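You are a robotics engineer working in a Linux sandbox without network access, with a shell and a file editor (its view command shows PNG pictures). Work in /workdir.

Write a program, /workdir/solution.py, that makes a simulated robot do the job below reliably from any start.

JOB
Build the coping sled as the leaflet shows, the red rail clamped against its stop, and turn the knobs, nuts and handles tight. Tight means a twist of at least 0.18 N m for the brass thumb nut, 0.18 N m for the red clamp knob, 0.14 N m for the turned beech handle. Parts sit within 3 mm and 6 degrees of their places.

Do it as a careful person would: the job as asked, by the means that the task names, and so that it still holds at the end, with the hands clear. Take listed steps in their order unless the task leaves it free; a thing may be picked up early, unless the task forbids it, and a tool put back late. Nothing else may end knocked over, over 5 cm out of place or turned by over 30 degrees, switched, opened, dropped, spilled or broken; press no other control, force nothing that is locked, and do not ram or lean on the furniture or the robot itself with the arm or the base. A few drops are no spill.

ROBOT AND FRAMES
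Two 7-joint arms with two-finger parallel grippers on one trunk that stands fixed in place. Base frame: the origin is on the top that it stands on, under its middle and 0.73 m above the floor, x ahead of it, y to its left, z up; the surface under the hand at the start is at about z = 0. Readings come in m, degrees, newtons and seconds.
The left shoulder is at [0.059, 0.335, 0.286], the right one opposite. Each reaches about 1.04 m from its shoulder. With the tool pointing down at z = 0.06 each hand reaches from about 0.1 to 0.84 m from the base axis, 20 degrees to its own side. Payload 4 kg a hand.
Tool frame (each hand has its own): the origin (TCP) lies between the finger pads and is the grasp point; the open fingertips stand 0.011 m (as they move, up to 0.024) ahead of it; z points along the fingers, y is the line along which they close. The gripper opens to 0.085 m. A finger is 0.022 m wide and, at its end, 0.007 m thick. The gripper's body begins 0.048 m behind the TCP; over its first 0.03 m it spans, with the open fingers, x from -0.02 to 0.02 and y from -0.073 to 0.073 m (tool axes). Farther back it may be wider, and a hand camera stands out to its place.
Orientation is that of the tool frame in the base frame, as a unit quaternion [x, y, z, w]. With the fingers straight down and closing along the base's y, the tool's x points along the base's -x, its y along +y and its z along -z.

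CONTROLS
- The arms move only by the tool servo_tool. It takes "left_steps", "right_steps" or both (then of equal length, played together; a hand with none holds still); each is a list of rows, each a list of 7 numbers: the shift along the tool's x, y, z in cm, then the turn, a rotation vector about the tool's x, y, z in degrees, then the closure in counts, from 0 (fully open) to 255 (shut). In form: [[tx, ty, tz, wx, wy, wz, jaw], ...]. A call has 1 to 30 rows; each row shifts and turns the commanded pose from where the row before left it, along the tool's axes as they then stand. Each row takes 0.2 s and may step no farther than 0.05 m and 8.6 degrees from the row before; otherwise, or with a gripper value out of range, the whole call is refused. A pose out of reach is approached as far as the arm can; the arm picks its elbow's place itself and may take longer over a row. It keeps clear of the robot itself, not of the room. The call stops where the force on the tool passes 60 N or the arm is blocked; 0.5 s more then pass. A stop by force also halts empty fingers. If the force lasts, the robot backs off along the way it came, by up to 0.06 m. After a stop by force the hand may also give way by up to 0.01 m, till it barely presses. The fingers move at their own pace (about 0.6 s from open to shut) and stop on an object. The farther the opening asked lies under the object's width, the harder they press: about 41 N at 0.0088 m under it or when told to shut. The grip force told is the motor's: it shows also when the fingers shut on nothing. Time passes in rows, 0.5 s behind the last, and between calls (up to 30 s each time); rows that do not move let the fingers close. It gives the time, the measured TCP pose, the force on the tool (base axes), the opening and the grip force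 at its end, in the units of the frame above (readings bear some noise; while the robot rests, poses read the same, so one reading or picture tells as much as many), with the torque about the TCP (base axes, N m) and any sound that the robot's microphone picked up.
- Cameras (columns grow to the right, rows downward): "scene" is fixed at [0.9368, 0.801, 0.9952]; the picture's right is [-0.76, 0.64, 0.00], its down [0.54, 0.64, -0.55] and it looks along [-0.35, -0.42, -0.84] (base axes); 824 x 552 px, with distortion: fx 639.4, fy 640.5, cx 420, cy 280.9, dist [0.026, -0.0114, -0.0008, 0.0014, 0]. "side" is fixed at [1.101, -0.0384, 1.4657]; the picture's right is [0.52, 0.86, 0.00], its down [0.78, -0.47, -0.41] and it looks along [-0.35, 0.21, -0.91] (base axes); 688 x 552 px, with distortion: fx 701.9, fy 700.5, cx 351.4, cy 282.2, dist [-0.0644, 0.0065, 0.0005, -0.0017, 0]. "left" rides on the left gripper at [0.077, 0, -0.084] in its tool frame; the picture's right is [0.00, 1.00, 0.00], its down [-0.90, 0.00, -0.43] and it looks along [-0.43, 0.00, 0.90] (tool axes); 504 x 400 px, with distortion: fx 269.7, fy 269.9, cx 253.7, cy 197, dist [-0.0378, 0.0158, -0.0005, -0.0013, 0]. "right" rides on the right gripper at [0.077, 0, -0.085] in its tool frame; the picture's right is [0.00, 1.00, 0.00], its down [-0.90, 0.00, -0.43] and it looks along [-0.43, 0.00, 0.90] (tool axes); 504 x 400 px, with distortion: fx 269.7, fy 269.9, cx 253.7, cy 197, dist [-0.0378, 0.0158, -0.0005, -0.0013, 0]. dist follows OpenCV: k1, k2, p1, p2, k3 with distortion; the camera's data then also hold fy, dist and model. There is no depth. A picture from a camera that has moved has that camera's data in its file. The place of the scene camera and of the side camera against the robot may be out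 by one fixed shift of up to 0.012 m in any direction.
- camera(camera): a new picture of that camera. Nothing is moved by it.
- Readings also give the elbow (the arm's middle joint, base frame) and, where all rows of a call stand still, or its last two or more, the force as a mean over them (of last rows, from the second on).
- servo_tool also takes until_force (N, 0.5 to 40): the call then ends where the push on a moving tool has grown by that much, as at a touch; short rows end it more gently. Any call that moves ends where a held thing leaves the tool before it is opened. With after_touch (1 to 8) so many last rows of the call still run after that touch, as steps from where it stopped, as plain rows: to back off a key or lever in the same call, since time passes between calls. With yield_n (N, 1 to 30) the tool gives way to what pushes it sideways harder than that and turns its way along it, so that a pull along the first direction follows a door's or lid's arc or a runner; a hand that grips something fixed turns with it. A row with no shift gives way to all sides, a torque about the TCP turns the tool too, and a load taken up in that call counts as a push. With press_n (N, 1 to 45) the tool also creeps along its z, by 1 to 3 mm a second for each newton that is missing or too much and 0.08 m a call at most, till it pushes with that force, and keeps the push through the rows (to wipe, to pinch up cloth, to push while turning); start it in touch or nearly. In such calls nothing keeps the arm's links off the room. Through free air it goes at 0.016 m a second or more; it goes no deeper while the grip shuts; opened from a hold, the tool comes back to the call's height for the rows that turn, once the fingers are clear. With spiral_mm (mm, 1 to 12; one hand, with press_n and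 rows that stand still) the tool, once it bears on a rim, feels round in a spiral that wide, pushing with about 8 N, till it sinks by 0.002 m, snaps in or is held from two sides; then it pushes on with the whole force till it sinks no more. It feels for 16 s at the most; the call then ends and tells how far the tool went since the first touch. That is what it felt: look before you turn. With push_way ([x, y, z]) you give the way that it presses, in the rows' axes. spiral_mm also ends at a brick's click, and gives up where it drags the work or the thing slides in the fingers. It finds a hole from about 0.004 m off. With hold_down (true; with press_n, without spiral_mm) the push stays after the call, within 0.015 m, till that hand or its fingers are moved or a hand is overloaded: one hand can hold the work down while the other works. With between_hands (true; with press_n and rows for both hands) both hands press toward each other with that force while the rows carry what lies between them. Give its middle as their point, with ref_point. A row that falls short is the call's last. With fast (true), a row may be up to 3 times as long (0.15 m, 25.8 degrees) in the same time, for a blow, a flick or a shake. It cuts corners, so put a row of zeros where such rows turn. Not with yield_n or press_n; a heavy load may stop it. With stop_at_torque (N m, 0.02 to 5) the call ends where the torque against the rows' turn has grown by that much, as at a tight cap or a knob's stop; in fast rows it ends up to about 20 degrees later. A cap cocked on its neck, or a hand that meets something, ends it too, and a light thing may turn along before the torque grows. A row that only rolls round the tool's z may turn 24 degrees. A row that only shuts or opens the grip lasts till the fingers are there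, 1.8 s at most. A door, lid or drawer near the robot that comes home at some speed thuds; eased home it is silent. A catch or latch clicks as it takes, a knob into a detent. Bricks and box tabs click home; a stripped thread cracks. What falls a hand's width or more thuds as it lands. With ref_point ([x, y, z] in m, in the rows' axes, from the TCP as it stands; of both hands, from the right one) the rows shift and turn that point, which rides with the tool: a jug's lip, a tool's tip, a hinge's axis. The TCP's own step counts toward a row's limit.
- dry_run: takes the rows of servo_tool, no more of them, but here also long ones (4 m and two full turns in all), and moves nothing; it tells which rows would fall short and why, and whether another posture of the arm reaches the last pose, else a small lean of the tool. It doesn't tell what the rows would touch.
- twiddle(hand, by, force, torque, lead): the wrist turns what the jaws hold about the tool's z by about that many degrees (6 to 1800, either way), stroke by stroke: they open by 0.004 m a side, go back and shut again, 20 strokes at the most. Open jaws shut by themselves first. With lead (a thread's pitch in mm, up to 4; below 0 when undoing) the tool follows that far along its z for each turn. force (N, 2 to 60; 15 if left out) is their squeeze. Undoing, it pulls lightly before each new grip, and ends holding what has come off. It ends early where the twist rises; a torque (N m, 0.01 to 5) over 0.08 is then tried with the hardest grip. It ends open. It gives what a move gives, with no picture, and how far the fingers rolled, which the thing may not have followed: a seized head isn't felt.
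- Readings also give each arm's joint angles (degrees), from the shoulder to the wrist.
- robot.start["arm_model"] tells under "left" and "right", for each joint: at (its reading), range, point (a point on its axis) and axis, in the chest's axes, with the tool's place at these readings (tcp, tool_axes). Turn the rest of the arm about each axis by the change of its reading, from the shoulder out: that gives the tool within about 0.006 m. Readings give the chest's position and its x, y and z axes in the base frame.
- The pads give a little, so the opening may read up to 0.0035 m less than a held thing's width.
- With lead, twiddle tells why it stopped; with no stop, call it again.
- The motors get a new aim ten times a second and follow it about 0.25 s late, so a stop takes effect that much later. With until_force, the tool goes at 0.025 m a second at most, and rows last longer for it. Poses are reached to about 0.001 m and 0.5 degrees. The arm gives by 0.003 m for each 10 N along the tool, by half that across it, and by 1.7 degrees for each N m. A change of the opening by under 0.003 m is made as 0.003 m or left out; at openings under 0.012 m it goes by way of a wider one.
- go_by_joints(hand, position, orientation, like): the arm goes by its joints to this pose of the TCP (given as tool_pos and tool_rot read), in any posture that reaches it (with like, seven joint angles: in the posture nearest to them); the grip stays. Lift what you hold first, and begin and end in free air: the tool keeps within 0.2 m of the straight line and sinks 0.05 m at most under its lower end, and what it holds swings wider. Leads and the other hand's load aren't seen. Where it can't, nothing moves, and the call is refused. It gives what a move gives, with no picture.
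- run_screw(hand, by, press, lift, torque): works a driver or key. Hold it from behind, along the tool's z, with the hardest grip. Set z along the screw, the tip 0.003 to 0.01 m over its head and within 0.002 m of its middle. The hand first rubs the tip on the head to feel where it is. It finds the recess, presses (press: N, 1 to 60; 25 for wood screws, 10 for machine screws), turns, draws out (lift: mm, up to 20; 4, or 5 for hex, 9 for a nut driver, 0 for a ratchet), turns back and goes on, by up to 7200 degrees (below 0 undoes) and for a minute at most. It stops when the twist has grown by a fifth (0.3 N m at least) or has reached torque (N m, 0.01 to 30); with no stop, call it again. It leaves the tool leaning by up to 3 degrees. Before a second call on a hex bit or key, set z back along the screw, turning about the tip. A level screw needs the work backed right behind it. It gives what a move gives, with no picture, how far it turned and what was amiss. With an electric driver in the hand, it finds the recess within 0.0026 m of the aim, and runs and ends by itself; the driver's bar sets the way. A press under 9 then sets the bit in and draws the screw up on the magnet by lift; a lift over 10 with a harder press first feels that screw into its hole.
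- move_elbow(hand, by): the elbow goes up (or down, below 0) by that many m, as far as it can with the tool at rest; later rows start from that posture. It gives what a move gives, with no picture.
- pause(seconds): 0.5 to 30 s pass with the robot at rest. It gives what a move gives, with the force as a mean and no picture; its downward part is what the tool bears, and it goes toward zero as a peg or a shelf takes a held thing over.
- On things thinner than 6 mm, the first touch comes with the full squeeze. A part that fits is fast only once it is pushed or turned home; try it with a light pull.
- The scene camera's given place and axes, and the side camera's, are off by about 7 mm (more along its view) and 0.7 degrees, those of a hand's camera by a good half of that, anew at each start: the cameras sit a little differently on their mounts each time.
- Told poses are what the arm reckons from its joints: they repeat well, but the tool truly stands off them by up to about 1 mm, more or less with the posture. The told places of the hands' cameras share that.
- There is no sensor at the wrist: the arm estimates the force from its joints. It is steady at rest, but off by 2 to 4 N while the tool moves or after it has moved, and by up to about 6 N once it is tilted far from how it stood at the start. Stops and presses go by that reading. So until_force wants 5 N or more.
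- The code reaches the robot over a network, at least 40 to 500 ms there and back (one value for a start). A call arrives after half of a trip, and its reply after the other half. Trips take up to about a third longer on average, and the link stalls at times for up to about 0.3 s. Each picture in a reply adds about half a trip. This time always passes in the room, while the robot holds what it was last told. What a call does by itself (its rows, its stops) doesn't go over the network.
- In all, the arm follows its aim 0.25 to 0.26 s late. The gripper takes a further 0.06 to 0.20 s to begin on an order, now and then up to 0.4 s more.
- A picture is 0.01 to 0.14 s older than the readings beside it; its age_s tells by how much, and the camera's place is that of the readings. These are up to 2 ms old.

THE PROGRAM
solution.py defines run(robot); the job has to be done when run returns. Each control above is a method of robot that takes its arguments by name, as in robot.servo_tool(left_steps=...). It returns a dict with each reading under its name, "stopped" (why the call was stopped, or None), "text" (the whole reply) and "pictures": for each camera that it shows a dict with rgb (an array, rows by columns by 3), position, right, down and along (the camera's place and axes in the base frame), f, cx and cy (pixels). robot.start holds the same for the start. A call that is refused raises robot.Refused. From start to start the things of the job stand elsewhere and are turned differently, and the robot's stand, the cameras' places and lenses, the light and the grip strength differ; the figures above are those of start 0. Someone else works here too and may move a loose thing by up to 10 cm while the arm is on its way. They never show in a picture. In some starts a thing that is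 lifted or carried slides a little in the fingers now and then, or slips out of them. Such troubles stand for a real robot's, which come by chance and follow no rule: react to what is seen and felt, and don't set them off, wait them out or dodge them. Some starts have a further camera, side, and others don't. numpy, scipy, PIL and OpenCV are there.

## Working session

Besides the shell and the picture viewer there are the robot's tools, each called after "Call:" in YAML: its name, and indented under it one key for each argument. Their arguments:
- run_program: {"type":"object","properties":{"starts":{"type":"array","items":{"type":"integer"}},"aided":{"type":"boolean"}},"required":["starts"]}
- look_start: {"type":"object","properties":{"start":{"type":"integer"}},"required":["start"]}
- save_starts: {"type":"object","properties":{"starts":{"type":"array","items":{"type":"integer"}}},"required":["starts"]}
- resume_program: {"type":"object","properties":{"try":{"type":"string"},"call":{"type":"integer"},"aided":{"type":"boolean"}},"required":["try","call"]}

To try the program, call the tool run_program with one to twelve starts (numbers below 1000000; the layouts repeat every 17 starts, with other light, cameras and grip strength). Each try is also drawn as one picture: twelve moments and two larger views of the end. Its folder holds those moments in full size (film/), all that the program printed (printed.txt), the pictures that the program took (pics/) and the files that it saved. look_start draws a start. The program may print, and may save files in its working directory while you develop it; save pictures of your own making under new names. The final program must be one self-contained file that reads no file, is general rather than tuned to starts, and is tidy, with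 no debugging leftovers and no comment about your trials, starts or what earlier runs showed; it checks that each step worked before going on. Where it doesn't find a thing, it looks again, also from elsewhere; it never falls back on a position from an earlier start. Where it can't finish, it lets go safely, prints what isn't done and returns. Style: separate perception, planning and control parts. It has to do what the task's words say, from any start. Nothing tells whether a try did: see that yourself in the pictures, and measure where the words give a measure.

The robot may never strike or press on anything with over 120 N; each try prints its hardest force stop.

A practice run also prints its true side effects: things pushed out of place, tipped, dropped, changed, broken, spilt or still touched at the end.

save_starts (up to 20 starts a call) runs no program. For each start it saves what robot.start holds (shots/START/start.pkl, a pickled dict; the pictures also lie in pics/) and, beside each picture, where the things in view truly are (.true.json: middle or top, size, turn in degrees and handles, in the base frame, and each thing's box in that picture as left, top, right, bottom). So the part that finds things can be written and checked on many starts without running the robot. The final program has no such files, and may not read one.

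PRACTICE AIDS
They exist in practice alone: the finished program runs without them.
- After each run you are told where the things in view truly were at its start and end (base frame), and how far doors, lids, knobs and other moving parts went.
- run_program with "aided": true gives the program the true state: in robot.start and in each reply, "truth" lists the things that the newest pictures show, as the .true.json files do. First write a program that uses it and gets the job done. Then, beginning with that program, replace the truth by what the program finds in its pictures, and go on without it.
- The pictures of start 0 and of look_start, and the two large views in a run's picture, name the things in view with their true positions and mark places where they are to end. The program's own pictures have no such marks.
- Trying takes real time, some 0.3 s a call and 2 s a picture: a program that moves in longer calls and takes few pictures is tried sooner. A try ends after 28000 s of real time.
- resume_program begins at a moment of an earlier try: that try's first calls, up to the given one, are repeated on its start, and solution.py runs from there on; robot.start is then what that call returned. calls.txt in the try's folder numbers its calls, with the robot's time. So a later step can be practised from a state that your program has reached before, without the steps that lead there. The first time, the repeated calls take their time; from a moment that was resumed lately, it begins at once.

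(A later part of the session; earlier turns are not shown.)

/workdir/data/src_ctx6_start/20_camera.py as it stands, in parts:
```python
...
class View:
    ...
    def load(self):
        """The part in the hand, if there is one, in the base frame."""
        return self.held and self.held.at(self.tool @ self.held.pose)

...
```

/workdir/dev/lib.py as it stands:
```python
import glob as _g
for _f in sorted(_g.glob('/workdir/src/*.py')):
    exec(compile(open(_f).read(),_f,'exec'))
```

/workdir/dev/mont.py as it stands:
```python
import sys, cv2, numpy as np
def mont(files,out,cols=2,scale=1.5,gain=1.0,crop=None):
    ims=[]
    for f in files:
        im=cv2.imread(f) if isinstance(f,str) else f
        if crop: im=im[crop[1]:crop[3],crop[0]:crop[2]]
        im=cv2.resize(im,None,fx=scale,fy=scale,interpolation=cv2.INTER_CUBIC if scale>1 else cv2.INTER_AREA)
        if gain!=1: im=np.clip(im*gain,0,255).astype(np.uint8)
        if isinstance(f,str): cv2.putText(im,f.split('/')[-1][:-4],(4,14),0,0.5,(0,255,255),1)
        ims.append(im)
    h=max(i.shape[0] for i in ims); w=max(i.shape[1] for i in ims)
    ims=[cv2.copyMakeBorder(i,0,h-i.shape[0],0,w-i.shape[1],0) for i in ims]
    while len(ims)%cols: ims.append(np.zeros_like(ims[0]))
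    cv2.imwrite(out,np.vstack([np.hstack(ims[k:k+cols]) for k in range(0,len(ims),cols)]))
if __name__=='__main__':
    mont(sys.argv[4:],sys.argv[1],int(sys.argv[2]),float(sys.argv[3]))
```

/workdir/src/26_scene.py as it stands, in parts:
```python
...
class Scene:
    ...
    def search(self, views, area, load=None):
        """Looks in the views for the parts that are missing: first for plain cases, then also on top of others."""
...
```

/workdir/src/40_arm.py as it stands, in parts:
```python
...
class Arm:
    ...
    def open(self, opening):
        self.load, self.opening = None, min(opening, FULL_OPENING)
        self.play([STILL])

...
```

```bash
cd /workdir; grep -n 'STEP 16' -A75 runs/019_start31/log.txt | cut -c1-200 | sed -n 1,70p
```

```text
290:STEP 16 nut clock 859.2 real 1430 cpu 63
291-  t=859 move nut [0.648 0.483 0.017] tilt 0 sc 0.73 left c0.1 tilts 0/0 w26 gaps 8/4 drop 0 -> place
292-   fly left rows 11 z 0.114 miss 2.3 0.7 j [65. -1. 64. -2.]
293-   w072 base 0.69/34 [-0.3 -1.  -0. ] [-0.  -0.   0.2] slack [-0.1 -0.6  0.3] | nut 0.71 [ 0.1 -0.3  0. ] [-0.1  0.2 -0. ]
294-   gripped w 26.3/26.2 F 19.9 off [ 0.1  0.1 -0.1]
295-   fly left rows 10 z 0.121 miss 1.8 0.3 j [54.  5. 71. -7.]
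296-   w073 base 0.70/134 [0.3 0.9 0. ] [ 0.  -0.  -0.3] slack [-0.3 -0.8  0. ] | held 0.63 [ 0.3  0.1 -1.3] [ 0.  -0.2  0. ]
297-   w074 base 0.68/119 [ 0. -0.  0.] [ 0. -0.  0.] slack [-0.2 -0.9 -0. ] | held 0.62 [ 0.  0. -0.] [0. 0. 0.]
298-   aim miss [ 0.41 -1.1 ] [-0.12  0.01 -0.29]
299-   in: above 6.6 (depth 5.9 travel 8.4) side [0.4 0.1] F [ 2.7 -1.5  0.1]
300-   screw from j7 -6.1 above 6.6 to go 2160
301-   >> stopped in row 7 (left hand): the torque grew by the amount asked; the commanded pose is now the measured one
302-   stroke t=886.6 to go 2040 above 5.9 side [ 0.1 -0. ] F [ 1.1 -0.8  1.2] Tz 0.25 j7 92.2 w 0.0263 elbow z 0.46 stop True
303-   twists [0.04 0.01 0.06 0.16 0.14 0.04 0.06 0.1  0.12 0.16 0.12 0.05] idle -0.05 ev -0.17 [-0.8  1.6  6. ]
304-   stroke t=902.0 to go 1993 above 6.4 side [ 0. -0.] F [-0.8  1.6  6. ] Tz 0.0 j7 -53.2 w 0.0263 elbow z 0.48 stop False
305-   stroke t=909.6 to go 1740 above 5.6 side [0.3 0.3] F [-0.7  1.5  6.5] Tz 0.08 j7 92.3 w 0.0263 elbow z 0.47 stop False
306-   stroke t=919.3 to go 1500 above 5.2 side [0.3 0.2] F [-1.9  0.9  5.9] Tz 0.08 j7 90.9 w 0.0259 elbow z 0.45 stop False
307-   stroke t=929.2 to go 1260 above 4.2 side [0.4 0.2] F [-1.8 -0.9  5.6] Tz 0.02 j7 92.1 w 0.0259 elbow z 0.46 stop False
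308-   stroke t=939.1 to go 1020 above 3.7 side [0.6 0.4] F [-0.1  1.8  5.5] Tz 0.06 j7 90.1 w 0.0259 elbow z 0.45 stop False
309-   stroke t=949.0 to go 780 above 3.0 side [-0.2 -0.2] F [0.3 1.4 5.4] Tz 0.04 j7 93.9 w 0.0259 elbow z 0.47 stop False
310-   stroke t=960.4 to go 540 above 2.2 side [ 0. -0.] F [0.8 0.5 5.8] Tz 0.04 j7 93.5 w 0.0259 elbow z 0.47 stop False
311-   stroke t=971.8 to go 300 above 1.6 side [-0.1 -0.3] F [-0.2  1.9  6.9] Tz -0.14 j7 93.3 w 0.0259 elbow z 0.47 stop False
312-   stroke t=981.7 to go 60 above 0.8 side [ 0.1 -0.4] F [-0.1  2.   5.8] Tz -0.03 j7 90.6 w 0.0259 elbow z 0.45 stop False
313-   twists [-0.02 -0.05 -0.24 -0.29] idle 0.05 ev -1.0 [0.6 1.2 6.8]
314-   stroke t=991.1 to go 44 above 1.0 side [0.1 0.5] F [0.6 1.2 6.8] Tz -0.24 j7 -83.0 w 0.0259 elbow z 0.47 stop False
315-   >> stopped in row 4 (left hand): the torque grew by the amount asked; the commanded pose is now the measured one
316-   stroke t=994.5 to go 13 above 1.3 side [ 0.2 -0. ] F [2.  0.6 0.9] Tz 0.0 j7 -60.9 w 0.0259 elbow z 0.50 stop True
317-   twists [0.   0.08 0.21 0.19 0.23 0.16 0.11 0.06 0.06 0.11 0.18 0.06] idle 0.05 ev 0.25 [-0.3  1.3  3.9]
318-   stroke t=1007.6 to go -35 above -0.1 side [ 0.2 -0.1] F [-0.3  1.3  3.9] Tz 0.11 j7 -63.2 w 0.0266 elbow z 0.47 stop False
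319-   stroke t=1015.7 to go -300 above -2.6 side [0.  0.4] F [ 2.3  0.7 -0.7] Tz 0.13 j7 90.8 w 0.0266 elbow z 0.45 stop False
320-   twists [-0.03 -0.02 -0.09  0.14  0.13  0.17  0.2   0.22  0.18  0.07  0.1   0.28] idle 0.05 ev 0.15 [1.6 0.6 3.2]
321-   stroke t=1031.3 to go -348 above -1.8 side [0.5 0.4] F [1.6 0.6 3.2] Tz 0.33 j7 -55.0 w 0.0259 elbow z 0.48 stop False
322-   stroke t=1039.6 to go -600 above -3.1 side [0.4 0.2] F [2.9 2.3 1.9] Tz -0.15 j7 92.1 w 0.0266 elbow z 0.46 stop False
323-   twists [-0.03  0.04  0.08  0.18  0.25  0.2   0.18  0.27  0.07  0.02  0.12  0.24] idle 0.05 ev 0.42 [2.1 0.1 2.6]
324-   stroke t=1055.9 to go -648 above -2.7 side [0.4 0.2] F [2.1 0.1 2.6] Tz 0.29 j7 -55.3 w 0.0259 elbow z 0.49 stop False
325-   >> stopped in row 3 (left hand): the torque grew by the amount asked; the commanded pose is now the measured one
326-   stroke t=1060.4 to go -679 above -2.4 side [ 0.1 -0.3] F [-0.4  0.   0.9] Tz 0.02 j7 -86.5 w 0.0259 elbow z 0.50 stop True
327-   twists [ 0.26  0.16  0.11  0.06 -0.04  0.01  0.09  0.19  0.14  0.06  0.2   0.17] idle 0.03 ev 0.21 [ 1.8 -0.2  4. ]
328-   stroke t=1072.4 to go -727 above -3.6 side [-0.1 -0.6] F [ 1.8 -0.2  4. ] Tz 0.2 j7 -43.5 w 0.0266 elbow z 0.51 stop False
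329-   >> stopped in row 11 (left hand): the torque grew by the amount asked; the commanded pose is now the measured one
330-   stroke t=1082.0 to go -953 above -4.7 side [ 0.3 -1. ] F [2.6 0.4 1.3] Tz -0.19 j7 85.5 w 0.0259 elbow z 0.46 stop True
331-   twists [ 0.08  0.05 -0.04 -0.09 -0.15 -0.15] idle 0.01 ev -0.9 [ 1.6 -0.2  3.6]
332-   stroke t=1093.2 to go -977 above -2.4 side [ 0.2 -1.7] F [ 1.6 -0.2  3.6] Tz -0.14 j7 -85.5 w 0.0263 elbow z 0.48 stop False
333-   fly left rows 2 z 0.115 miss 1.1 0.0 j [ 56. -40.  77. -86.]
334-   w075 base 0.64/54 [ 0.7  0.5 -0. ] [-0.  0. -0.] slack [ 0.1 -0.2  0. ] | nut 0.71 [0.7 1.2 1.3] [-0.1  0.5  0. ]
335-   left nut seen True 0.71 caught False misses [0.7 1.  0.1]
336-STEP 17 nut clock 1097.9 real 2151 cpu 64
337-  t=1098 move nut [0.562 0.421 0.017] tilt 0 sc 0.67 left c0.1 tilts 0/0 w26 gaps 8/4 drop 0 -> place
338-   fly left rows 16 z 0.114 miss 1.9 0.3 j [ 90. -16.  54.  60.]
339-   w076 base 0.56/10 [-0.  -0.3 -0. ] [ 0.  -0.   0.1] slack [-0.2 -0.4 -0.2] | nut 0.68 [ 0.  -0.1  0. ] [0.1 0.2 0. ]
340-   gripped w 26.3/26.2 F 19.8 off [-0.7  0.1 -0. ]
341-   fly left rows 9 z 0.121 miss 1.4 0.3 j [106. -15.  46.  16.]
342-   w077 base 0.59/103 [-0.  -0.2  0. ] [0.  0.  0.1] slack [-0.3 -0.7 -0.1] | held 0.42 [ 0.2 -0.   0. ] [-0.  -0.6  0. ]
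343-   w078 base 0.55/90 [0.1 0.1 0. ] [-0.   0.   0.1] slack [-0.3 -0.4 -0.4] | held 0.47 [ 0. -0. -0.] [-0.  -0.5  0. ]
344-   aim miss [0.09 0.67] [ 0.03  0.04 -0.24]
345-   >> stopped in row 4 (left hand): the force on the tool changed by as much as was asked; the commanded pose now lies on the row's line, as far along as the tool got
346-   in: above 5.2 (depth 5.9 travel 8.4) side [ 0.6 -0.2] F [ 4.2 -0.9 -1.7]
347-   >> left hand out of reach, approached as far as the arm can: row 1
348-   screw from j7 17.1 above 5.2 to go 2160
349-   stroke t=1127.2 to go 2040 above 4.5 side [-0.7  0.1] F [1.4 2.  6.8] Tz -0.11 j7 73.5 w 0.0259 elbow z 0.57 stop False
350-   stroke t=1136.2 to go 1800 above 3.5 side [-0.3  0.4] F [0.3 2.1 5.7] Tz 0.0 j7 71.5 w 0.0259 elbow z 0.55 stop False
351-   stroke t=1146.5 to go 1560 above 3.1 side [0.6 0.8] F [0.8 2.9 6.6] Tz -0.01 j7 72.0 w 0.0259 elbow z 0.56 stop False
352-   stroke t=1155.3 to go 1320 above 2.0 side [0.1 0.7] F [0.7 2.7 5.6] Tz -0.08 j7 72.3 w 0.0259 elbow z 0.56 stop False
353-   stroke t=1164.9 to go 1080 above 1.7 side [-0.5  0.7] F [1.  2.1 8.5] Tz -0.12 j7 70.4 w 0.0259 elbow z 0.55 stop False
354-   stroke t=1175.4 to go 840 above 0.7 side [0. 1.] F [0.9 2.6 6.8] Tz -0.01 j7 69.0 w 0.0259 elbow z 0.54 stop False
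355-   stroke t=1186.0 to go 600 above -0.1 side [-0.4  0.7] F [0.7 2.6 5.4] Tz -0.08 j7 71.0 w 0.0259 elbow z 0.55 stop False
356-   stroke t=1196.7 to go 360 above -0.9 side [-0.2  0.8] F [0.6 2.4 7. ] Tz 0.01 j7 72.6 w 0.0259 elbow z 0.56 stop False
357-   stroke t=1205.8 to go 120 above -1.7 side [-0.4  0.7] F [0.5 2.9 7.4] Tz -0.09 j7 71.9 w 0.0259 elbow z 0.56 stop False
358-   >> stopped in row 8 (left hand): the torque grew by the amount asked; the commanded pose is now the measured one
359-   stroke t=1215.3 to go -9 above -1.5 side [-0.5  1. ] F [ 2.3 -0.1  1.6] Tz 0.02 j7 0.9 w 0.0259 elbow z 0.64 stop True
```

```bash
cd /workdir; grep -n 'STEP 5 peg' -A42 runs/019_start32/log.txt | cut -c1-230; cat dev/rp.py; cat dev/draw.py
```

```text
96:STEP 5 peg clock 266.9 real 474 cpu 86
97-  t=267 move peg [0.389 0.045 0.006] tilt 82 sc 0.64 right c2.7 tilts 22/60 w15 gaps 8/4 drop 8 -> place
98-   fly left rows 12 z 0.240 miss 3.1 0.5 j [72.  5. 74.  1.]
99-   fly right rows 15 z 0.243 miss 2.0 0.4 j [109.  -7.  28.  63.]
100-   w023 base 0.60/79 [-1.6  2.3  0. ] [-0.   0.   0.2] slack [ 0.6  0.4 -0.2] | peg 0.65 [-1.1  0.8  0. ] [-0.1 -0.1 -0.3]
101-   gripped w 16.0/15.4 F 29.9 off [ 0.3 -0.5  0. ]
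102-   fly right rows 21 z 0.141 miss 1.3 0.5 j [ 59. -53.  77. -59.]
103-   w024 base 0.53/150 [ 4.7 -3.  -0. ] [ 0.  -0.   0.1] slack [0.8 0.2 0.1] | held 0.08 [ 0.1 -0.1  0.1] [ 0.6 -0.1 -0. ]
104-   w025 base 0.39/147 [ 0.  -0.9 -0. ] [-0.  -0.  -0.1] slack [ 0.7 -0.1  0.5] | held 0.09 [ 0.  -0.4  0.1] [ 1.6 -0.4 -0.1]
105-   backer miss [-1.1  0.4 -0. ]
106-   aim miss [-1.07  0.85] [ 0.12  0.17 -0.32]
107-   in: above 28.8 (depth 8.4 travel 30.2) side [-1.1  1. ] F [-3.5 -0.9  2.8]
108-   w026 base 0.41/137 [-0.1 -0.1  0. ] [ 0.   0.  -0.1] slack [ 0.3 -0.1  0.1] | held 0.17 [ 0.1 -0.6  0. ] [ 2.6 -0.2 -0.1]
109-   backer miss [-0.2 -0.1 -0. ]
110-   aim miss [-0.01  0.42] [-0.14  0.4   0.23]
111-   >> stopped in row 6 (right hand): the force on the tool changed by as much as was asked; the commanded pose now lies on the row's line, as far along as the tool got
112-   in: above 28.7 (depth 8.4 travel 30.2) side [0.5 0.1] F [-1.6 -0.8  6.2]
113-   w027 base 0.42/130 [ 0.6 -0.2  0. ] [-0. -0.  0.] slack [ 0.7  0.1 -0.1] | held 0.21 [-0.  -0.2 -0. ] [ 0.9 -0.  -0. ]
114-   backer miss [-1.1  0.6 -0. ]
115-   aim miss [-0.15  1.13] [-0.36  0.   -0.12]
116-   in: above 28.6 (depth 8.4 travel 30.2) side [-0.2  0.8] F [-3.1  0.4  3.7]
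117-   w028 base 0.43/129 [-0.4 -0.2 -0. ] [ 0.  -0.  -0.1] slack [ 0.3 -0.2 -0.1] | held 0.25 [ 0.  -0.1  0. ] [ 0.5 -0.2 -0. ]
118-   backer miss [-0.3 -0.6 -0. ]
119-   aim miss [-0.05  0.09] [ 0.05  0.02 -0.04]
120-   in: above 28.6 (depth 8.4 travel 30.2) side [-0.3  0.2] F [-2.9  1.   5.1]
121-   w029 base 0.45/128 [-0.   0.3  0. ] [-0.  0.  0.] slack [0.2 0.3 0.2] | held 0.22 [-0.  -0.1  0. ] [ 0.2 -0.2 -0. ]
122-   backer miss [-1.3  0.2 -0. ]
123-   aim miss [-0.92  0.09] [ 0.16  0.02 -0.3 ]
124-   >> stopped in row 6 (right hand): the force on the tool changed by as much as was asked; the commanded pose now lies on the row's line, as far along as the tool got
125-   in: above 28.8 (depth 8.4 travel 30.2) side [-1.   0.2] F [-3.3  1.5  4.4]
126-   w030 base 0.41/122 [ 0.2 -0.3  0. ] [-0.  -0.  -0.1] slack [ 0.8 -0.  -0.2] | held 0.19 [-0.1 -0.1  0.1] [ 0.2 -0.3 -0. ]
127-   aim miss [0.32 0.2 ] [0.25 0.26 0.28]
128-   >> stopped in row 6 (right hand): the force on the tool changed by as much as was asked; the commanded pose now lies on the row's line, as far along as the tool got
129-   in: above 28.5 (depth 8.4 travel 30.2) side [1.4 1. ] F [-2.1  0.8  5.2]
130-   w031 base 0.43/129 [-0.2 -0.1 -0. ] [0. 0. 0.] slack [0.4 0.  0.2] | held 0.23 [-0.1  0.   0. ] [-0.2 -0.2  0. ]
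131-   backer miss [-1.1 -0.1 -0. ]
132-   aim miss [-1.39 -0.6 ] [ 0.15  0.1  -0.44]
133-   >> stopped in row 5 (right hand): the force on the tool changed by as much as was asked; the commanded pose now lies on the row's line, as far along as the tool got
134-   in: above 28.8 (depth 8.4 travel 30.2) side [-0. -1.] F [-4.4  2.1  1.6]
135-   w032 base 0.43/135 [ 0.   0.3 -0. ] [-0.   0.   0.1] slack [ 0.4 -0.1  0. ] | held 0.22 [-0. -0.  0.] [ 0.  -0.1  0. ]
136-   backer miss [-1.9  0.4 -0. ]
137-   aim miss [-1.46  0.58] [0.17 0.31 0.12]
138-   in: above 28.5 (depth 8.4 travel 30.2) side [-2.5  2.5] F [-2.3  2.4  5.3]
# offline access to a run's states and pictures
from draw import *
import os,re
def calls(run): return [(int(l.split()[0]),float(l.split()[1]),l.split()[3]) for l in open(f'/workdir/runs/{run}/calls.txt') if l[0].isdigit() or l.strip()[:1].isdigit()]
def pics(run):
    fs=[(int(os.path.basename(f).split('_')[0]),f) for f in glob.glob(f'/workdir/runs/{run}/pics/*.png')]
    return [f for n,f in sorted(fs) if n>0]
def picture(f):
    p=json.load(open(f[:-4]+'.json')); p['rgb']=cv2.imread(f)[...,::-1].copy(); return p
U=lambda p:None if p is None else Pose(*p)
def state(run,k):
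    st=pickle.load(open(f'/workdir/runs/{run}/state{k:02d}.pkl','rb')); sc=Scene()
    for n,p,s,ob,rests,pl in st['things']: sc.things.append(Thing(n,KINDS[n].shape,U(p),s,U(ob),LEAFLET[pl[0]] if pl else None,rests))
    return sc,{h:Mount(U(a[0]),U(a[1]),a[2]) for h,a in st['arms'].items()},st['clock']
def hand_of(f): return f[:-4].split('_')[-1]
def snap(run,n):
    st=pickle.load(open(f'/workdir/runs/{run}/snap{n:03d}.pkl','rb')); sc=Scene(); P=pics(run)
    for nm,p,s,ob,rests,pl in st['things']: sc.things.append(Thing(nm,KINDS[nm].shape,U(p),s,U(ob),LEAFLET[pl[0]] if pl else None,rests))
    mounts={h:Mount(U(a[0]),U(a[1]),a[2]) for h,a in st['mounts'].items()}
    views=[View(picture(P[k]),mounts[h],w,held and Thing(held[0],KINDS[held[0]].shape,U(held[1]))) for k,h,w,held in st['views']]
    return sc,views,st
from lib import *
import pickle, json, glob
NAME={'sled base':'base','amber visor':'visor','red trial rail':'rail','pine backer block':'backer','clamp bar':'bar','walnut fence block':'fence','yellow locking peg':'peg','black collar':'collar','visor pillar':'pillar','nylon washer':'washer','brass thumb nut':'nut'}
def overlay(view,things,scale=2,others=None,gain=1.0,label=False):
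    im=cv2.resize(np.clip(view.smooth*gain,0,255).astype(np.uint8),None,fx=scale,fy=scale,interpolation=cv2.INTER_CUBIC)
    for t in things:
        e=find_edges(t,view,[o for o in (things if others is None else others) if o is not t],2)
        uv=(view.project(e.points)+0.5)*scale-0.5
        good=e.clearness*np.exp(-e.offsets**2/2)
        for (u,v),g in zip(uv,good): cv2.circle(im,(int(round(u*8)),int(round(v*8))),8 if scale>1 else 5,(0,255,0) if g>0.4 else (255,0,255),-1,cv2.LINE_AA,3)
        if label and len(uv): cv2.putText(im,f'{t.name[:4]}{t.score:.2f}',(int(uv[:,0].min()),int(uv[:,1].min())-3),0,0.4,(255,255,0),1)
    return im
def patch(view,things,centre,half=40,scale=3,gain=1.0,others=None):
    im=overlay(view,things,scale,others=others,gain=gain); u,v=(view.project(centre)*scale).astype(int); h=half*scale
    im=cv2.copyMakeBorder(im,h,h,h,h,0); u=int(np.clip(u,0,504*scale)); v=int(np.clip(v,0,400*scale))
    return im[v:v+2*h,u:u+2*h]
def tile(ims,cols):
    ims=list(ims); h=max(i.shape[0] for i in ims); w=max(i.shape[1] for i in ims)
    ims=[cv2.copyMakeBorder(i,0,h-i.shape[0],0,w-i.shape[1],0) for i in ims]
    while len(ims)%cols: ims.append(np.zeros_like(ims[0]))
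    return np.vstack([np.hstack(ims[k:k+cols]) for k in range(0,len(ims),cols)])
def save(f,rgb): cv2.imwrite(f,np.ascontiguousarray(rgb[...,::-1]))
def truth(s):
    seen={}
    for f in glob.glob(f'/workdir/shots/{s%17}/pics/*.true.json'):
        for t in json.load(open(f))['things']: seen[(t['name'],tuple(t['centre']))]=t
    return list(seen.values())
def tool_of(h,r): return Pose(Rotation.from_quat(r[h+'_tool_rot']).as_matrix(),r[h+'_tool_pos'])
def load_views(s):
    S=pickle.load(open(f'/workdir/data/survey{s}.pkl','rb')); mounts={}; views=[]
    for h,p,r in S:
        if h not in mounts: mounts[h]=Mount(tool_of(h,r).inverse()@camera_pose(p))
        views.append(View(p,mounts[h],r[h+'_width']))
    return views[2:],mounts
def store_scene(s,sc,views,mounts):
    pickle.dump(dict(m={h:(m.error.R,m.error.t,m.cast) for h,m in mounts.items()},v=[(v.slack.R,v.slack.t) for v in views],t=[(t.name,t.pose.R,t.pose.t,t.score) for t in sc.things]),open(f'/workdir/data/scene{s}.pkl','wb'))
def load_scene(s,with_views=False):
    st=pickle.load(open(f'/workdir/data/scene{s}.pkl','rb')); sc=Scene(); sc.things=[Thing(n,KINDS[n].shape,Pose(R,t),q) for n,R,t,q in st['t']]
    if not with_views: return sc
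    views,mounts=load_views(s)
    for h,m in mounts.items(): m.error=Pose(*st['m'][h][:2]); m.cast=st['m'][h][2]
    for v,p in zip(views,st['v']): v.slack=Pose(*p)
    return sc,views,mounts
def against_truth(s,things):
    msg=''
    for t in truth(s):
        n=NAME[t['name']]; c=np.array(t['centre'])*[1,1,n!='base']
        d=min([(np.linalg.norm(k.pose.t-c),k.pose.tilt) for k in things if k.name==n]+[(9,0)])
        f=(lambda a:min(a,180-a)) if KINDS[n].either_way_up else (lambda a:a)
        if d[0]>0.0028 or abs(f(d[1])-f(t['tilt']))>4: msg+=f" [{n} off {d[0]*1000:.0f} tilt {d[1]:.0f}/{t['tilt']}]"
    return msg
```

```bash
cd /workdir; ls runs/019_start32/v02[3-9]* runs/019_start32/v03[0-1]*; python3 dev/mont.py /tmp/m.png 2 1.0 runs/019_start32/v023* runs/019_start32/v024* runs/019_start32/v025* runs/019_start32/v028*; cat src/22_fit.py
```

```text
runs/019_start32/v023_watch.jpg
runs/019_start32/v024_watch.jpg
runs/019_start32/v025_watch.jpg
runs/019_start32/v026_watch.jpg
runs/019_start32/v027_watch.jpg
runs/019_start32/v028_watch.jpg
runs/019_start32/v029_watch.jpg
runs/019_start32/v030_watch.jpg
runs/019_start32/v031_watch.jpg


def near(pose, degrees, shift, axes=np.eye(3), pivot=None):
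    """A prior that keeps a fit near a pose, with the spreads of its turns about and its shifts along the axes."""
    spreads = np.r_[np.broadcast_to(np.radians(degrees), 3), np.broadcast_to(shift, 3)]
    rows = np.kron(np.eye(2), axes.T) * 2 / spreads[:, None]
    if pivot is not None:
        rows[3:, :3] = np.cross(pivot - pose.t, rows[3:, 3:])
    return lambda fitted: (rows, rows @ pose.step_from(fitted))


def levelled(pose):
    """The nearest pose that stands level on the bench."""
    return Pose(swing(pose.axis, UP) @ pose.R, pose.t * (1, 1, 0))


def on_bench(pose, degrees=90.0, shift=1.0):
    """The prior of a board that may have slid so far."""
    return near(levelled(pose), (0.02, 0.02, degrees), (shift, shift, 0.00005))


def resting(part):
    """The prior of a part that may have been nudged where it lies."""
    return near(part.pose, (2, 2, 6) if part.pose.tilt < 1 else 5, (0.004, 0.004, 0.0003))


def placed(part):
    """The prior of a part that has been let go of in its place."""
    return near(part.pose, (2, 2, 10), 0.003)


def fit(thing, views, others=(), prior=None, reaches=(5, 3, 2, 2, 1.5)):
    """Moves a thing until its outline lies on the edges in the views. The prior gives (rows, misses) for a pose."""
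    for reach in reaches:
        normal, right = np.diag([30.0] * 3 + [3e4] * 3), np.zeros(6)
        for view in views:
            edges = find_edges(thing, view, others, reach)
            rows, weights = edges.rows(thing.pose.t), edges.weights(0.7 * reach)
            normal += rows.T @ (rows * weights[:, None])
            right += rows.T @ (edges.offsets * weights)
        if prior:
            rows, misses = prior(thing.pose)
            normal += rows.T @ rows
            right += rows.T @ misses
        thing = thing.at(thing.pose.nudged(np.linalg.solve(normal, right)))
    return thing


def shown_core(thing, view, others):
    """Rows and columns of those points of a thing's body that a view shows."""
    core = thing.pose(thing.shape.core)
    rows, columns, shown = view.cells(view.project(core))
    shown &= ~hidden(core, view.pose.t, in_the_way(thing, view, others))
    return rows[shown], columns[shown]


def shown_share(thing, view, others):
    return len(shown_core(thing, view, others)[0]) / len(thing.shape.core)


def judge(thing, views, others):
    """Sets the thing's score: the share of its outline that shows, less for a part of the wrong colour.
    Gives the evidence for it, which grows with the length of that outline."""
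    edges = [find_edges(thing, view, others, 2) for view in views]
    thing.exposed = sum(each.expected.sum() for each in edges)
    thing.score = sum(each.matches(1.15) for each in edges) / (thing.exposed + 5)
    if thing.kind.form != "board":
        colours = np.concatenate([view.colour(thing.kind.colour)[shown_core(thing, view, others)] for view in views])
        colour = (colours.sum() / 255 + 0.5) / (len(colours) + 3)
        thing.score *= 0.4 + 0.6 * min(colour / (0.05 if thing.kind.colour == "metal" else 0.4), 1)
    return (thing.score - 0.3) * thing.exposed


def camera_rows(edges, view):
    """How the offsets answer to a turn and a shift of the camera along its own axes."""
    return -edges.rows(view.pose.t) @ np.kron(np.eye(2), view.told.R)


def mount_prior(mount):
    return near(Pose(), 0.8, 0.008)(mount.error)


def align_with_fingers(views):
    """A first measure of where one hand's camera sits, from where its own fingers show."""
    mount, fingers = views[0].mount, [view.fingers for view in views]

    def agreement(shift):
        mount.error = Pose(t=shift)
        return sum(find_edges(thing, view, [], 3).matches(2.8) for thing, view in zip(fingers[:3], views))

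    steps = np.arange(-8, 9, 2) * MM
    mount.error = Pose(t=max(itertools.product(steps, steps, (-0.005, 0, 0.005)), key=agreement))
    for reach in (4, 3, 2, 2, 1.5, 1.5):
        rows, misses = mount_prior(mount)
        normal, right = rows.T @ rows, rows.T @ misses
        for thing, view in zip(fingers, views):
            edges = find_edges(thing, view, [], reach)
            rows, weights = camera_rows(edges, view), edges.weights(0.7 * reach) / len(views)
            normal += rows.T @ (rows * weights[:, None])
            right += rows.T @ (edges.offsets * weights)
        mount.error = mount.error.nudged(np.linalg.solve(normal, right))


def colour_cast(views):
    """A camera's colour cast, from the bare bench, the mats and the base, which fill most of its pictures."""
    seen = np.vstack([view.tints[~view.blind][::173, :2] for view in views])
    middles = np.array([COLOURS[name][0][:2] for name in GROUND_COLOURS])

    def likelihood(cast):
        misses = ((seen[:, None] - middles - cast) ** 2).sum(-1)
        return np.log(0.02 + np.exp(-misses / 0.045 ** 2) @ (1, 0.6, 0.2)).sum()

    cast = np.array(max(itertools.product(np.arange(-0.24, 0.25, 0.03), repeat=2), key=likelihood))
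    for radius in (0.07, 0.05, 0.04):
        misses = np.vstack([seen - middle - cast for middle in middles[:2]])
        cast += np.median(misses[np.linalg.norm(misses, axis=1) < radius], axis=0)
    return tuple(cast)


def adjust(views, priors, scenery, reaches, mounts=()):
    """Fits each view's slack, the poses of the things that have priors, and the given mounts, all together."""
    block = {id(item): np.arange(6 * k, 6 * k + 6) for k, item in enumerate([*mounts, *views, *priors])}

    def add(items, rows, misses, weights=1.0):
        index = np.concatenate([block[id(item)] for item in items])
        normal[np.ix_(index, index)] += (rows.T * weights) @ rows
        right[index] += (rows.T * weights) @ misses

    for reach in reaches:
        normal, right = np.zeros((6 * len(block),) * 2), np.zeros(6 * len(block))
        for mount in mounts:
            add([mount], *mount_prior(mount))
        for thing, prior in priors.items():
            add([thing], *prior(thing.pose))
        for view in views:
            add([view], *near(Pose(), 0.07, 0.0006)(view.slack))
            movers = [view.mount, view] if mounts else [view]
            if mounts:
                edges = find_edges(view.fingers, view, [], reach)
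                add([view.mount], camera_rows(edges, view), edges.offsets, 0.3 * edges.weights(0.6 * reach))
            for thing in priors:
                if view.inside(view.project(thing.pose(thing.shape.core)), 0).any():
                    edges = find_edges(thing, view, [other for other in scenery if other is not thing], reach)
                    rows = np.hstack([camera_rows(edges, view)] * len(movers) + [edges.rows(thing.pose.t)])
                    add([*movers, thing], rows, edges.offsets, edges.weights(0.6 * reach))
        step = np.linalg.solve(normal, right)
        for mount in mounts:
            mount.error = mount.error.nudged(step[block[id(mount)]])
        for view in views:
            view.slack = view.slack.nudged(step[block[id(view)]])
        for thing in priors:
            thing.pose = thing.pose.nudged(step[block[id(thing)]])


def fit_in_hand(load, view):
    """A held part's pose in the tool's frame. It is taken to sit as before unless the view shows that it slid."""
    tool, before = view.tool, load.at(view.tool @ load.pose)
    pads = tool(UP * (fingertip(view.width) - 0.007))
    askew = 2.5 if load.name == "peg" else 0.7  # a peg's short head doesn't make it stand square between the pads
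    firm = fit(before, [view], (), near(before.pose, (askew, 2, 0.5), np.array([0.6, 0.3, 0.4]) * MM, tool.R, pads))
    candidates = [firm]
    for slid in (0, 0.003, 0.007):
        start = before.at(before.pose.shifted(-slid * UP))
        sliding = near(start.pose, (askew, 6, 1), np.array([2, 0.4, 0]) * MM + 0.004 * np.abs(tool.R[2]), tool.R, pads)
        candidates.append(fit(start, [view], (), sliding, (8, 6, 4, 3, 2, 2, 1.5)))
    for thing in candidates:
        judge(thing, [view], ())
    best = max(candidates, key=lambda thing: thing.score + 0.08 * (thing is firm)
               - 0.02 * np.degrees(np.linalg.norm(thing.pose.step_from(before.pose)[:3])))
    return best.at(tool.inverse() @ best.pose)
```

View /tmp/m.png

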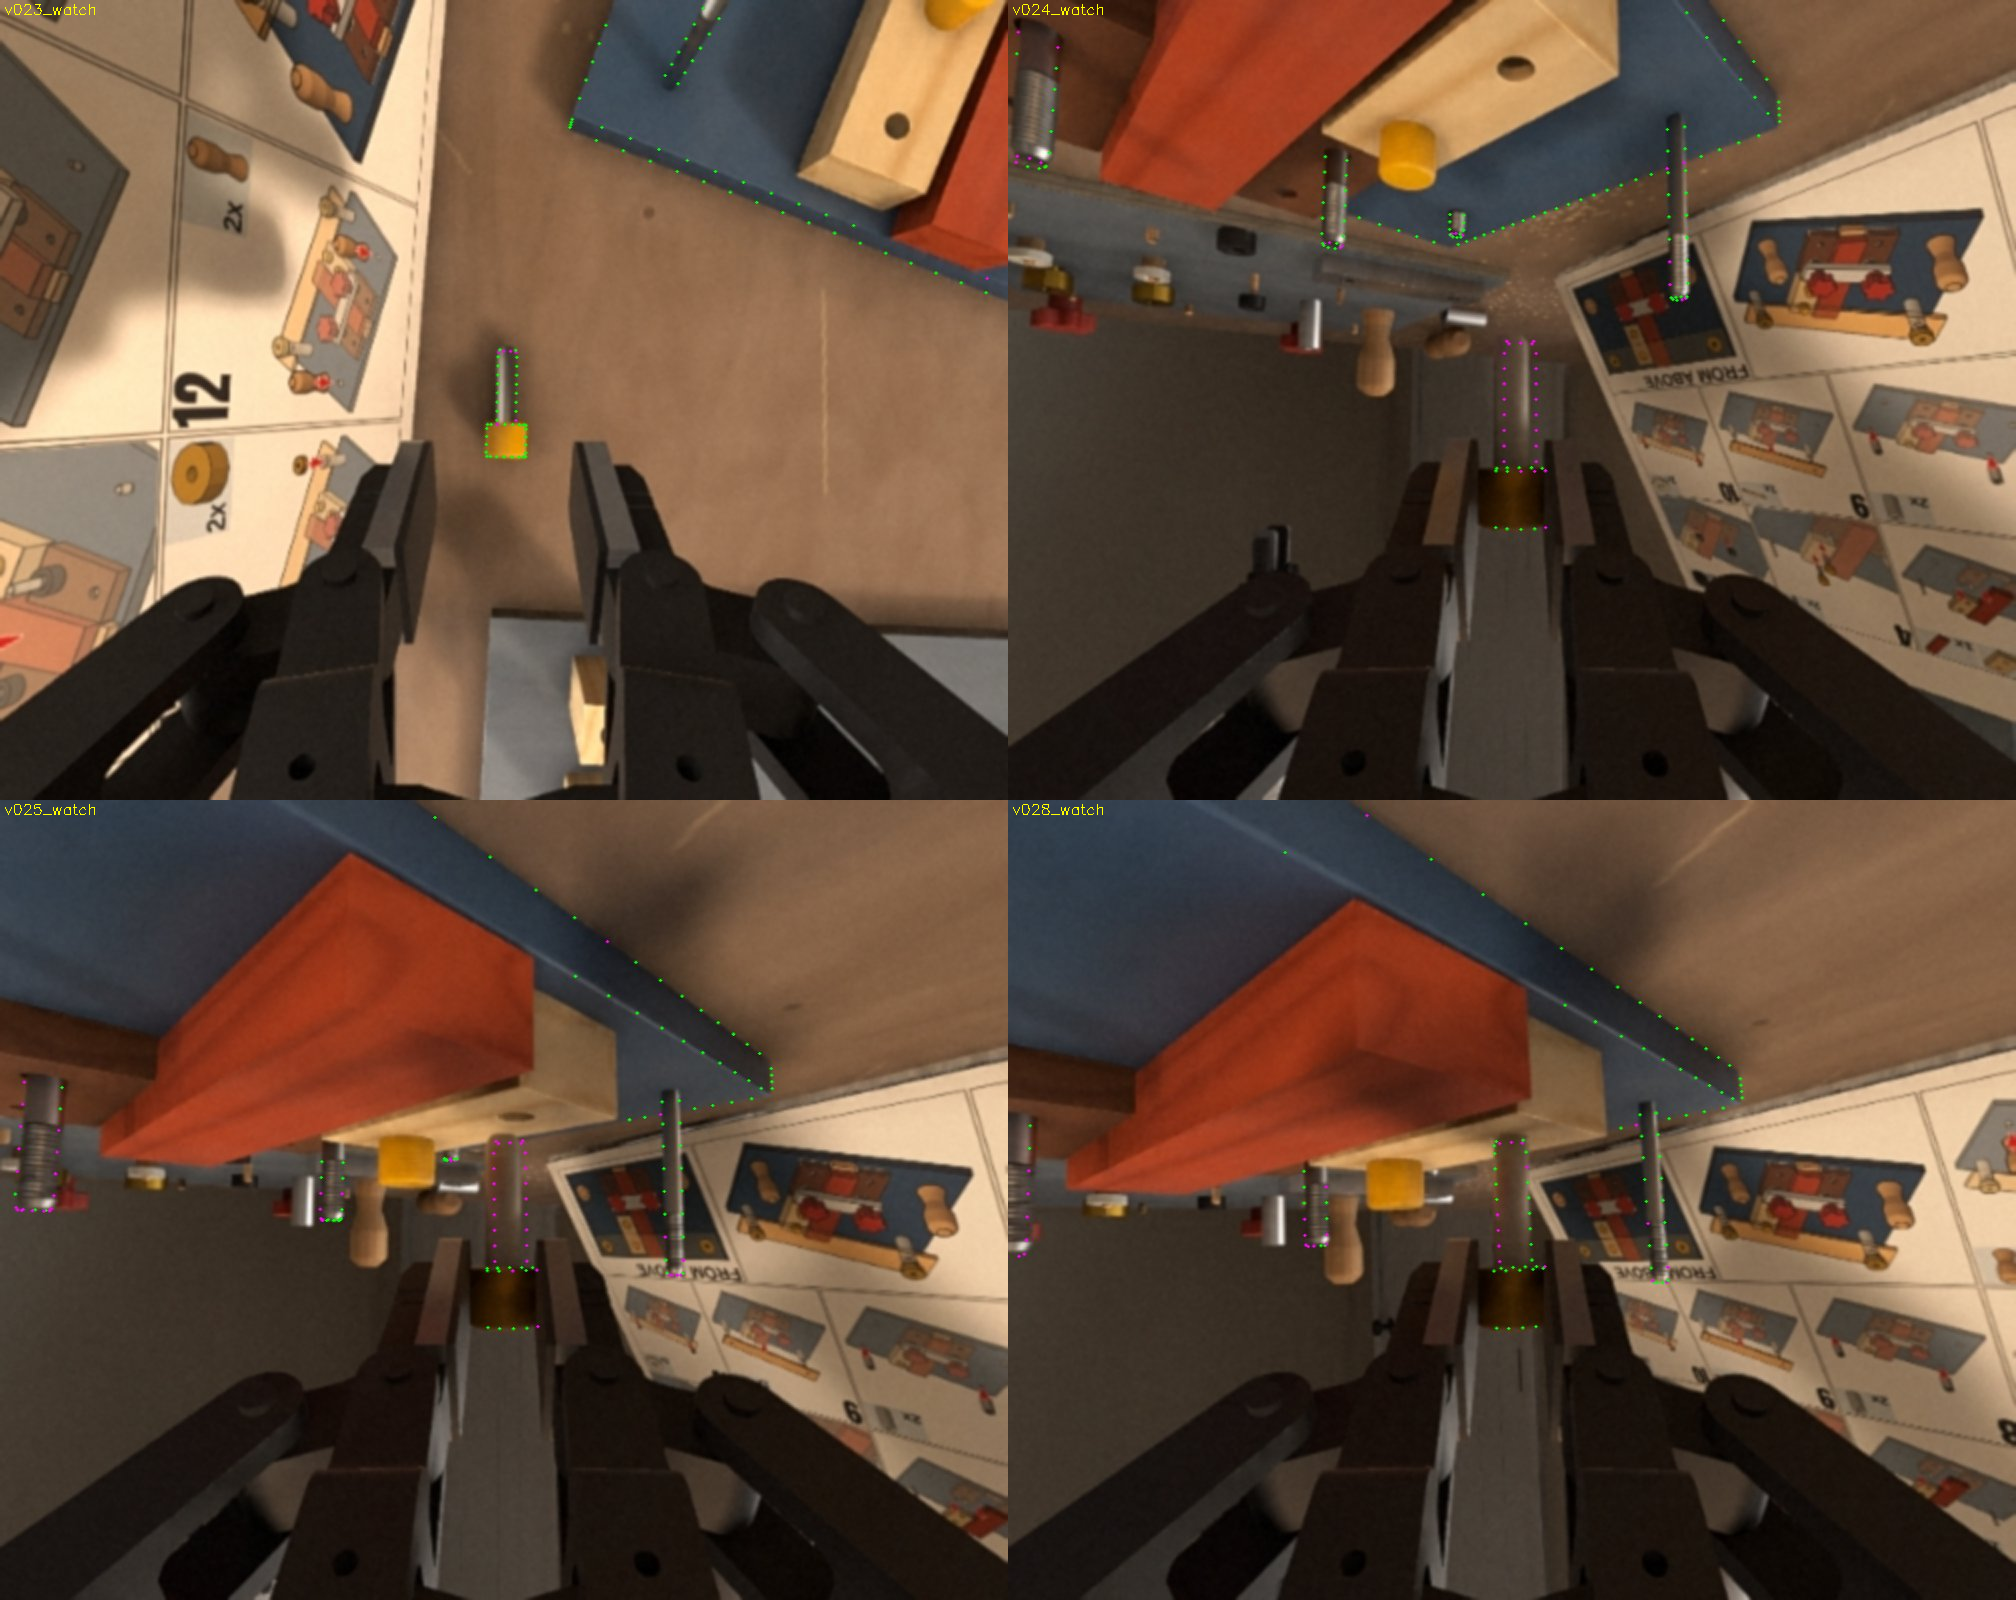

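```bash
cd /workdir; cat > dev/st1.py <<'E'
import re,glob,pickle,json,os,numpy as np
for run in sorted(glob.glob('/workdir/runs/01[2-9]*')):
    if not os.path.exists(run+'/log.txt'): continue
    L=open(run+'/log.txt').read().split('\n')
    P=sorted((int(os.path.basename(f).split('_')[0]),f) for f in glob.glob(run+'/pics/*.json') if 'true' not in f)
    P=[f for n,f in P if n>0]
    idx=[i for i,l in enumerate(L) if re.match(r'  t=\d+ move',l)]+[len(L)]
    for a,b in zip(idx,idx[1:]):
        m=re.search(r'move (\w+) .* (left|right) c([\d.]+) tilts (\d+)/(\d+).*-> place',L[a])
        if not m or int(m[5])<25: continue
        ins=[l for l in L[a:b] if l.startswith('   in:')]
        if not ins: continue
        ws=[re.match(r'   w(\d+)',l) for l in L[a:b] if 'held' in l and l.startswith('   w')]
        try:
            st=pickle.load(open(f'{run}/snap{int(ws[1][1]):03d}.pkl','rb')); j=json.load(open(P[st['views'][0][0]])); ang=np.degrees(np.arccos(-j['along'][2]))
        except Exception as e: ang=-1
        print(run[14:],m[1],m[2],'c',m[3],m[4],m[5],'cam %.0f'%ang,'tries',len(ins),[l.split()[2] for l in ins][-3:])
E
python3 dev/st1.py
```

```text
013_start0 pillar left c 2.0 44 45 cam -1 tries 2 ['60.5', '1.1']
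013_start3 backer left c 1.0 30 30 cam -1 tries 1 ['0.7']
013_start3 peg right c 2.6 38 45 cam -1 tries 1 ['3.6']
013_start3 visor left c 1.1 30 30 cam -1 tries 8 ['7.2', '8.4', '7.9']
016_start1 peg right c 2.1 20 45 cam -1 tries 1 ['9.1']
016_start1 collar left c 3.0 11 45 cam -1 tries 1 ['-0.4']
016_start3 backer left c 1.0 30 30 cam -1 tries 1 ['0.3']
016_start3 peg right c 2.5 37 45 cam -1 tries 1 ['5.6']
017_start5 peg right c 2.4 38 45 cam 22 tries 1 ['8.1']
017_start6 backer right c 1.3 30 30 cam 4 tries 1 ['0.4']
017_start6 peg left c 2.4 38 45 cam 71 tries 1 ['9.2']
017_start6 pillar left c 2.8 45 45 cam 71 tries 1 ['0.1']
018_start26 fence right c 1.7 15 30 cam 6 tries 1 ['4.0']
018_start26 collar left c 1.5 16 30 cam 55 tries 1 ['-0.4']
018_start26 collar left c 3.9 31 60 cam 34 tries 1 ['12.4']
018_start27 peg right c 2.8 40 45 cam 20 tries 4 ['29.6', '29.7', '5.0']
018_start27 peg left c 2.3 52 30 cam 55 tries 1 ['6.5']
018_start27 visor left c 0.9 30 30 cam 56 tries 2 ['21.3', '0.1']
018_start28 fence right c 1.5 20 30 cam 4 tries 1 ['2.5']
018_start28 pillar left c 3.4 31 60 cam 85 tries 1 ['0.4']
018_start29 collar left c 4.6 31 60 cam 85 tries 1 ['13.1']
019_start31 peg left c 2.4 53 30 cam 56 tries 1 ['6.8']
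019_start32 peg right c 2.7 22 60 cam 85 tries 8 ['28.5', '28.8', '28.5']
019_start32 peg right c 3.3 24 60 cam 85 tries 8 ['28.5', '28.8', '29.1']
019_start32 peg right c 3.3 25 60 cam 85 tries 8 ['28.4', '28.5', '28.8']
019_start32 peg right c 2.6 22 60 cam 85 tries 4 ['28.8', '28.6', '8.1']
019_start33 pillar left c 3.2 30 60 cam 85 tries 1 ['-0.2']
```

```bash
cd /workdir; cat > dev/st2.py <<'E'
import re,glob,os,numpy as np
rows=[]
for run in sorted(glob.glob('/workdir/runs/01[4-9]*')):
    if not os.path.exists(run+'/log.txt'): continue
    T=open(run+'/log.txt').read()
    for part in re.split(r'\n  t=\d+ move ',T)[1:]:
        name=part.split()[0]
        if name not in('nut','knob','handle') or 'twists' not in part: continue
        F=float(re.search(r'gripped w \S+ F ([\d.]+)',part)[1])
        tw=re.findall(r'twists \[([^\]]*)\] idle (\S+)',part)
        togo=re.findall(r'twists \[[^\]]*\].*\n   stroke t=\S+ to go (\S+)',part)
        seq=[(np.array(a.split(),float),float(i),float(g)) for (a,i),g in zip(tw,togo)]
        last=[s for s in seq if s[2]<-20]
        if name=='nut' and last:
            v=np.concatenate([s[0][3:] for s in last]+[[]]); 
            if len(v): rows.append((F,run[14:],len(v),v.mean(),v.mean()+np.mean([s[1] for s in last])))
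for r in sorted(rows): print('F %.1f %s n %d rel %.2f abs %.2f  per N %.4f'%(*r,r[3]/r[0]))
E
python3 dev/st2.py; grep 'gripped' runs/019_start31/log.txt | awk '{print $3,$5}' | tr '\n' ';'
```

```text
F 19.8 019_start31 n 17 rel 0.20 abs 0.17  per N 0.0103
F 19.9 019_start31 n 39 rel 0.12 abs 0.16  per N 0.0060
F 20.3 018_start28 n 36 rel 0.19 abs 0.12  per N 0.0092
F 20.5 018_start28 n 18 rel 0.22 abs 0.11  per N 0.0109
F 24.4 019_start30 n 18 rel 0.25 abs 0.35  per N 0.0102
F 24.7 019_start30 n 15 rel 0.23 abs 0.27  per N 0.0091
F 26.7 018_start29 n 17 rel 0.24 abs 0.22  per N 0.0091
F 26.9 018_start29 n 18 rel 0.20 abs 0.19  per N 0.0074
F 29.4 019_start32 n 18 rel 0.19 abs 0.17  per N 0.0066
F 29.9 018_start26 n 14 rel 0.26 abs 0.30  per N 0.0088
F 30.3 018_start26 n 18 rel 0.20 abs 0.28  per N 0.0067
F 30.3 019_start32 n 18 rel 0.20 abs 0.17  per N 0.0065
F 31.5 019_start33 n 13 rel 0.21 abs 0.19  per N 0.0066
F 32.3 019_start33 n 18 rel 0.21 abs 0.21  per N 0.0064
F 40.8 018_start27 n 7 rel 0.42 abs 0.46  per N 0.0103
F 41.2 018_start27 n 7 rel 0.35 abs 0.39  per N 0.0085
40.0/39.9 19.8;40.0/39.9 19.5;36.0/36.1 19.4;36.0/36.1 19.7;15.5/15.4 19.8;15.5/15.4 19.9;15.5/15.4 20.0;20.2/20.0 19.7;20.2/20.0 19.8;25.9/26.0 20.1;38.2/37.1 20.4;38.2/37.1 19.0;17.6/18.0 19.6;18.0/18.0 19.8;47.9/47.7 19.7;20.2/20.0 19.9;19.1/20.0 19.7;26.3/26.2 19.9;26.3/26.2 19.8;31.3/32.0 20.2;31.3/32.0 20.4;31.7/32.0 19.5;31.3/32.0 19.6;
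```

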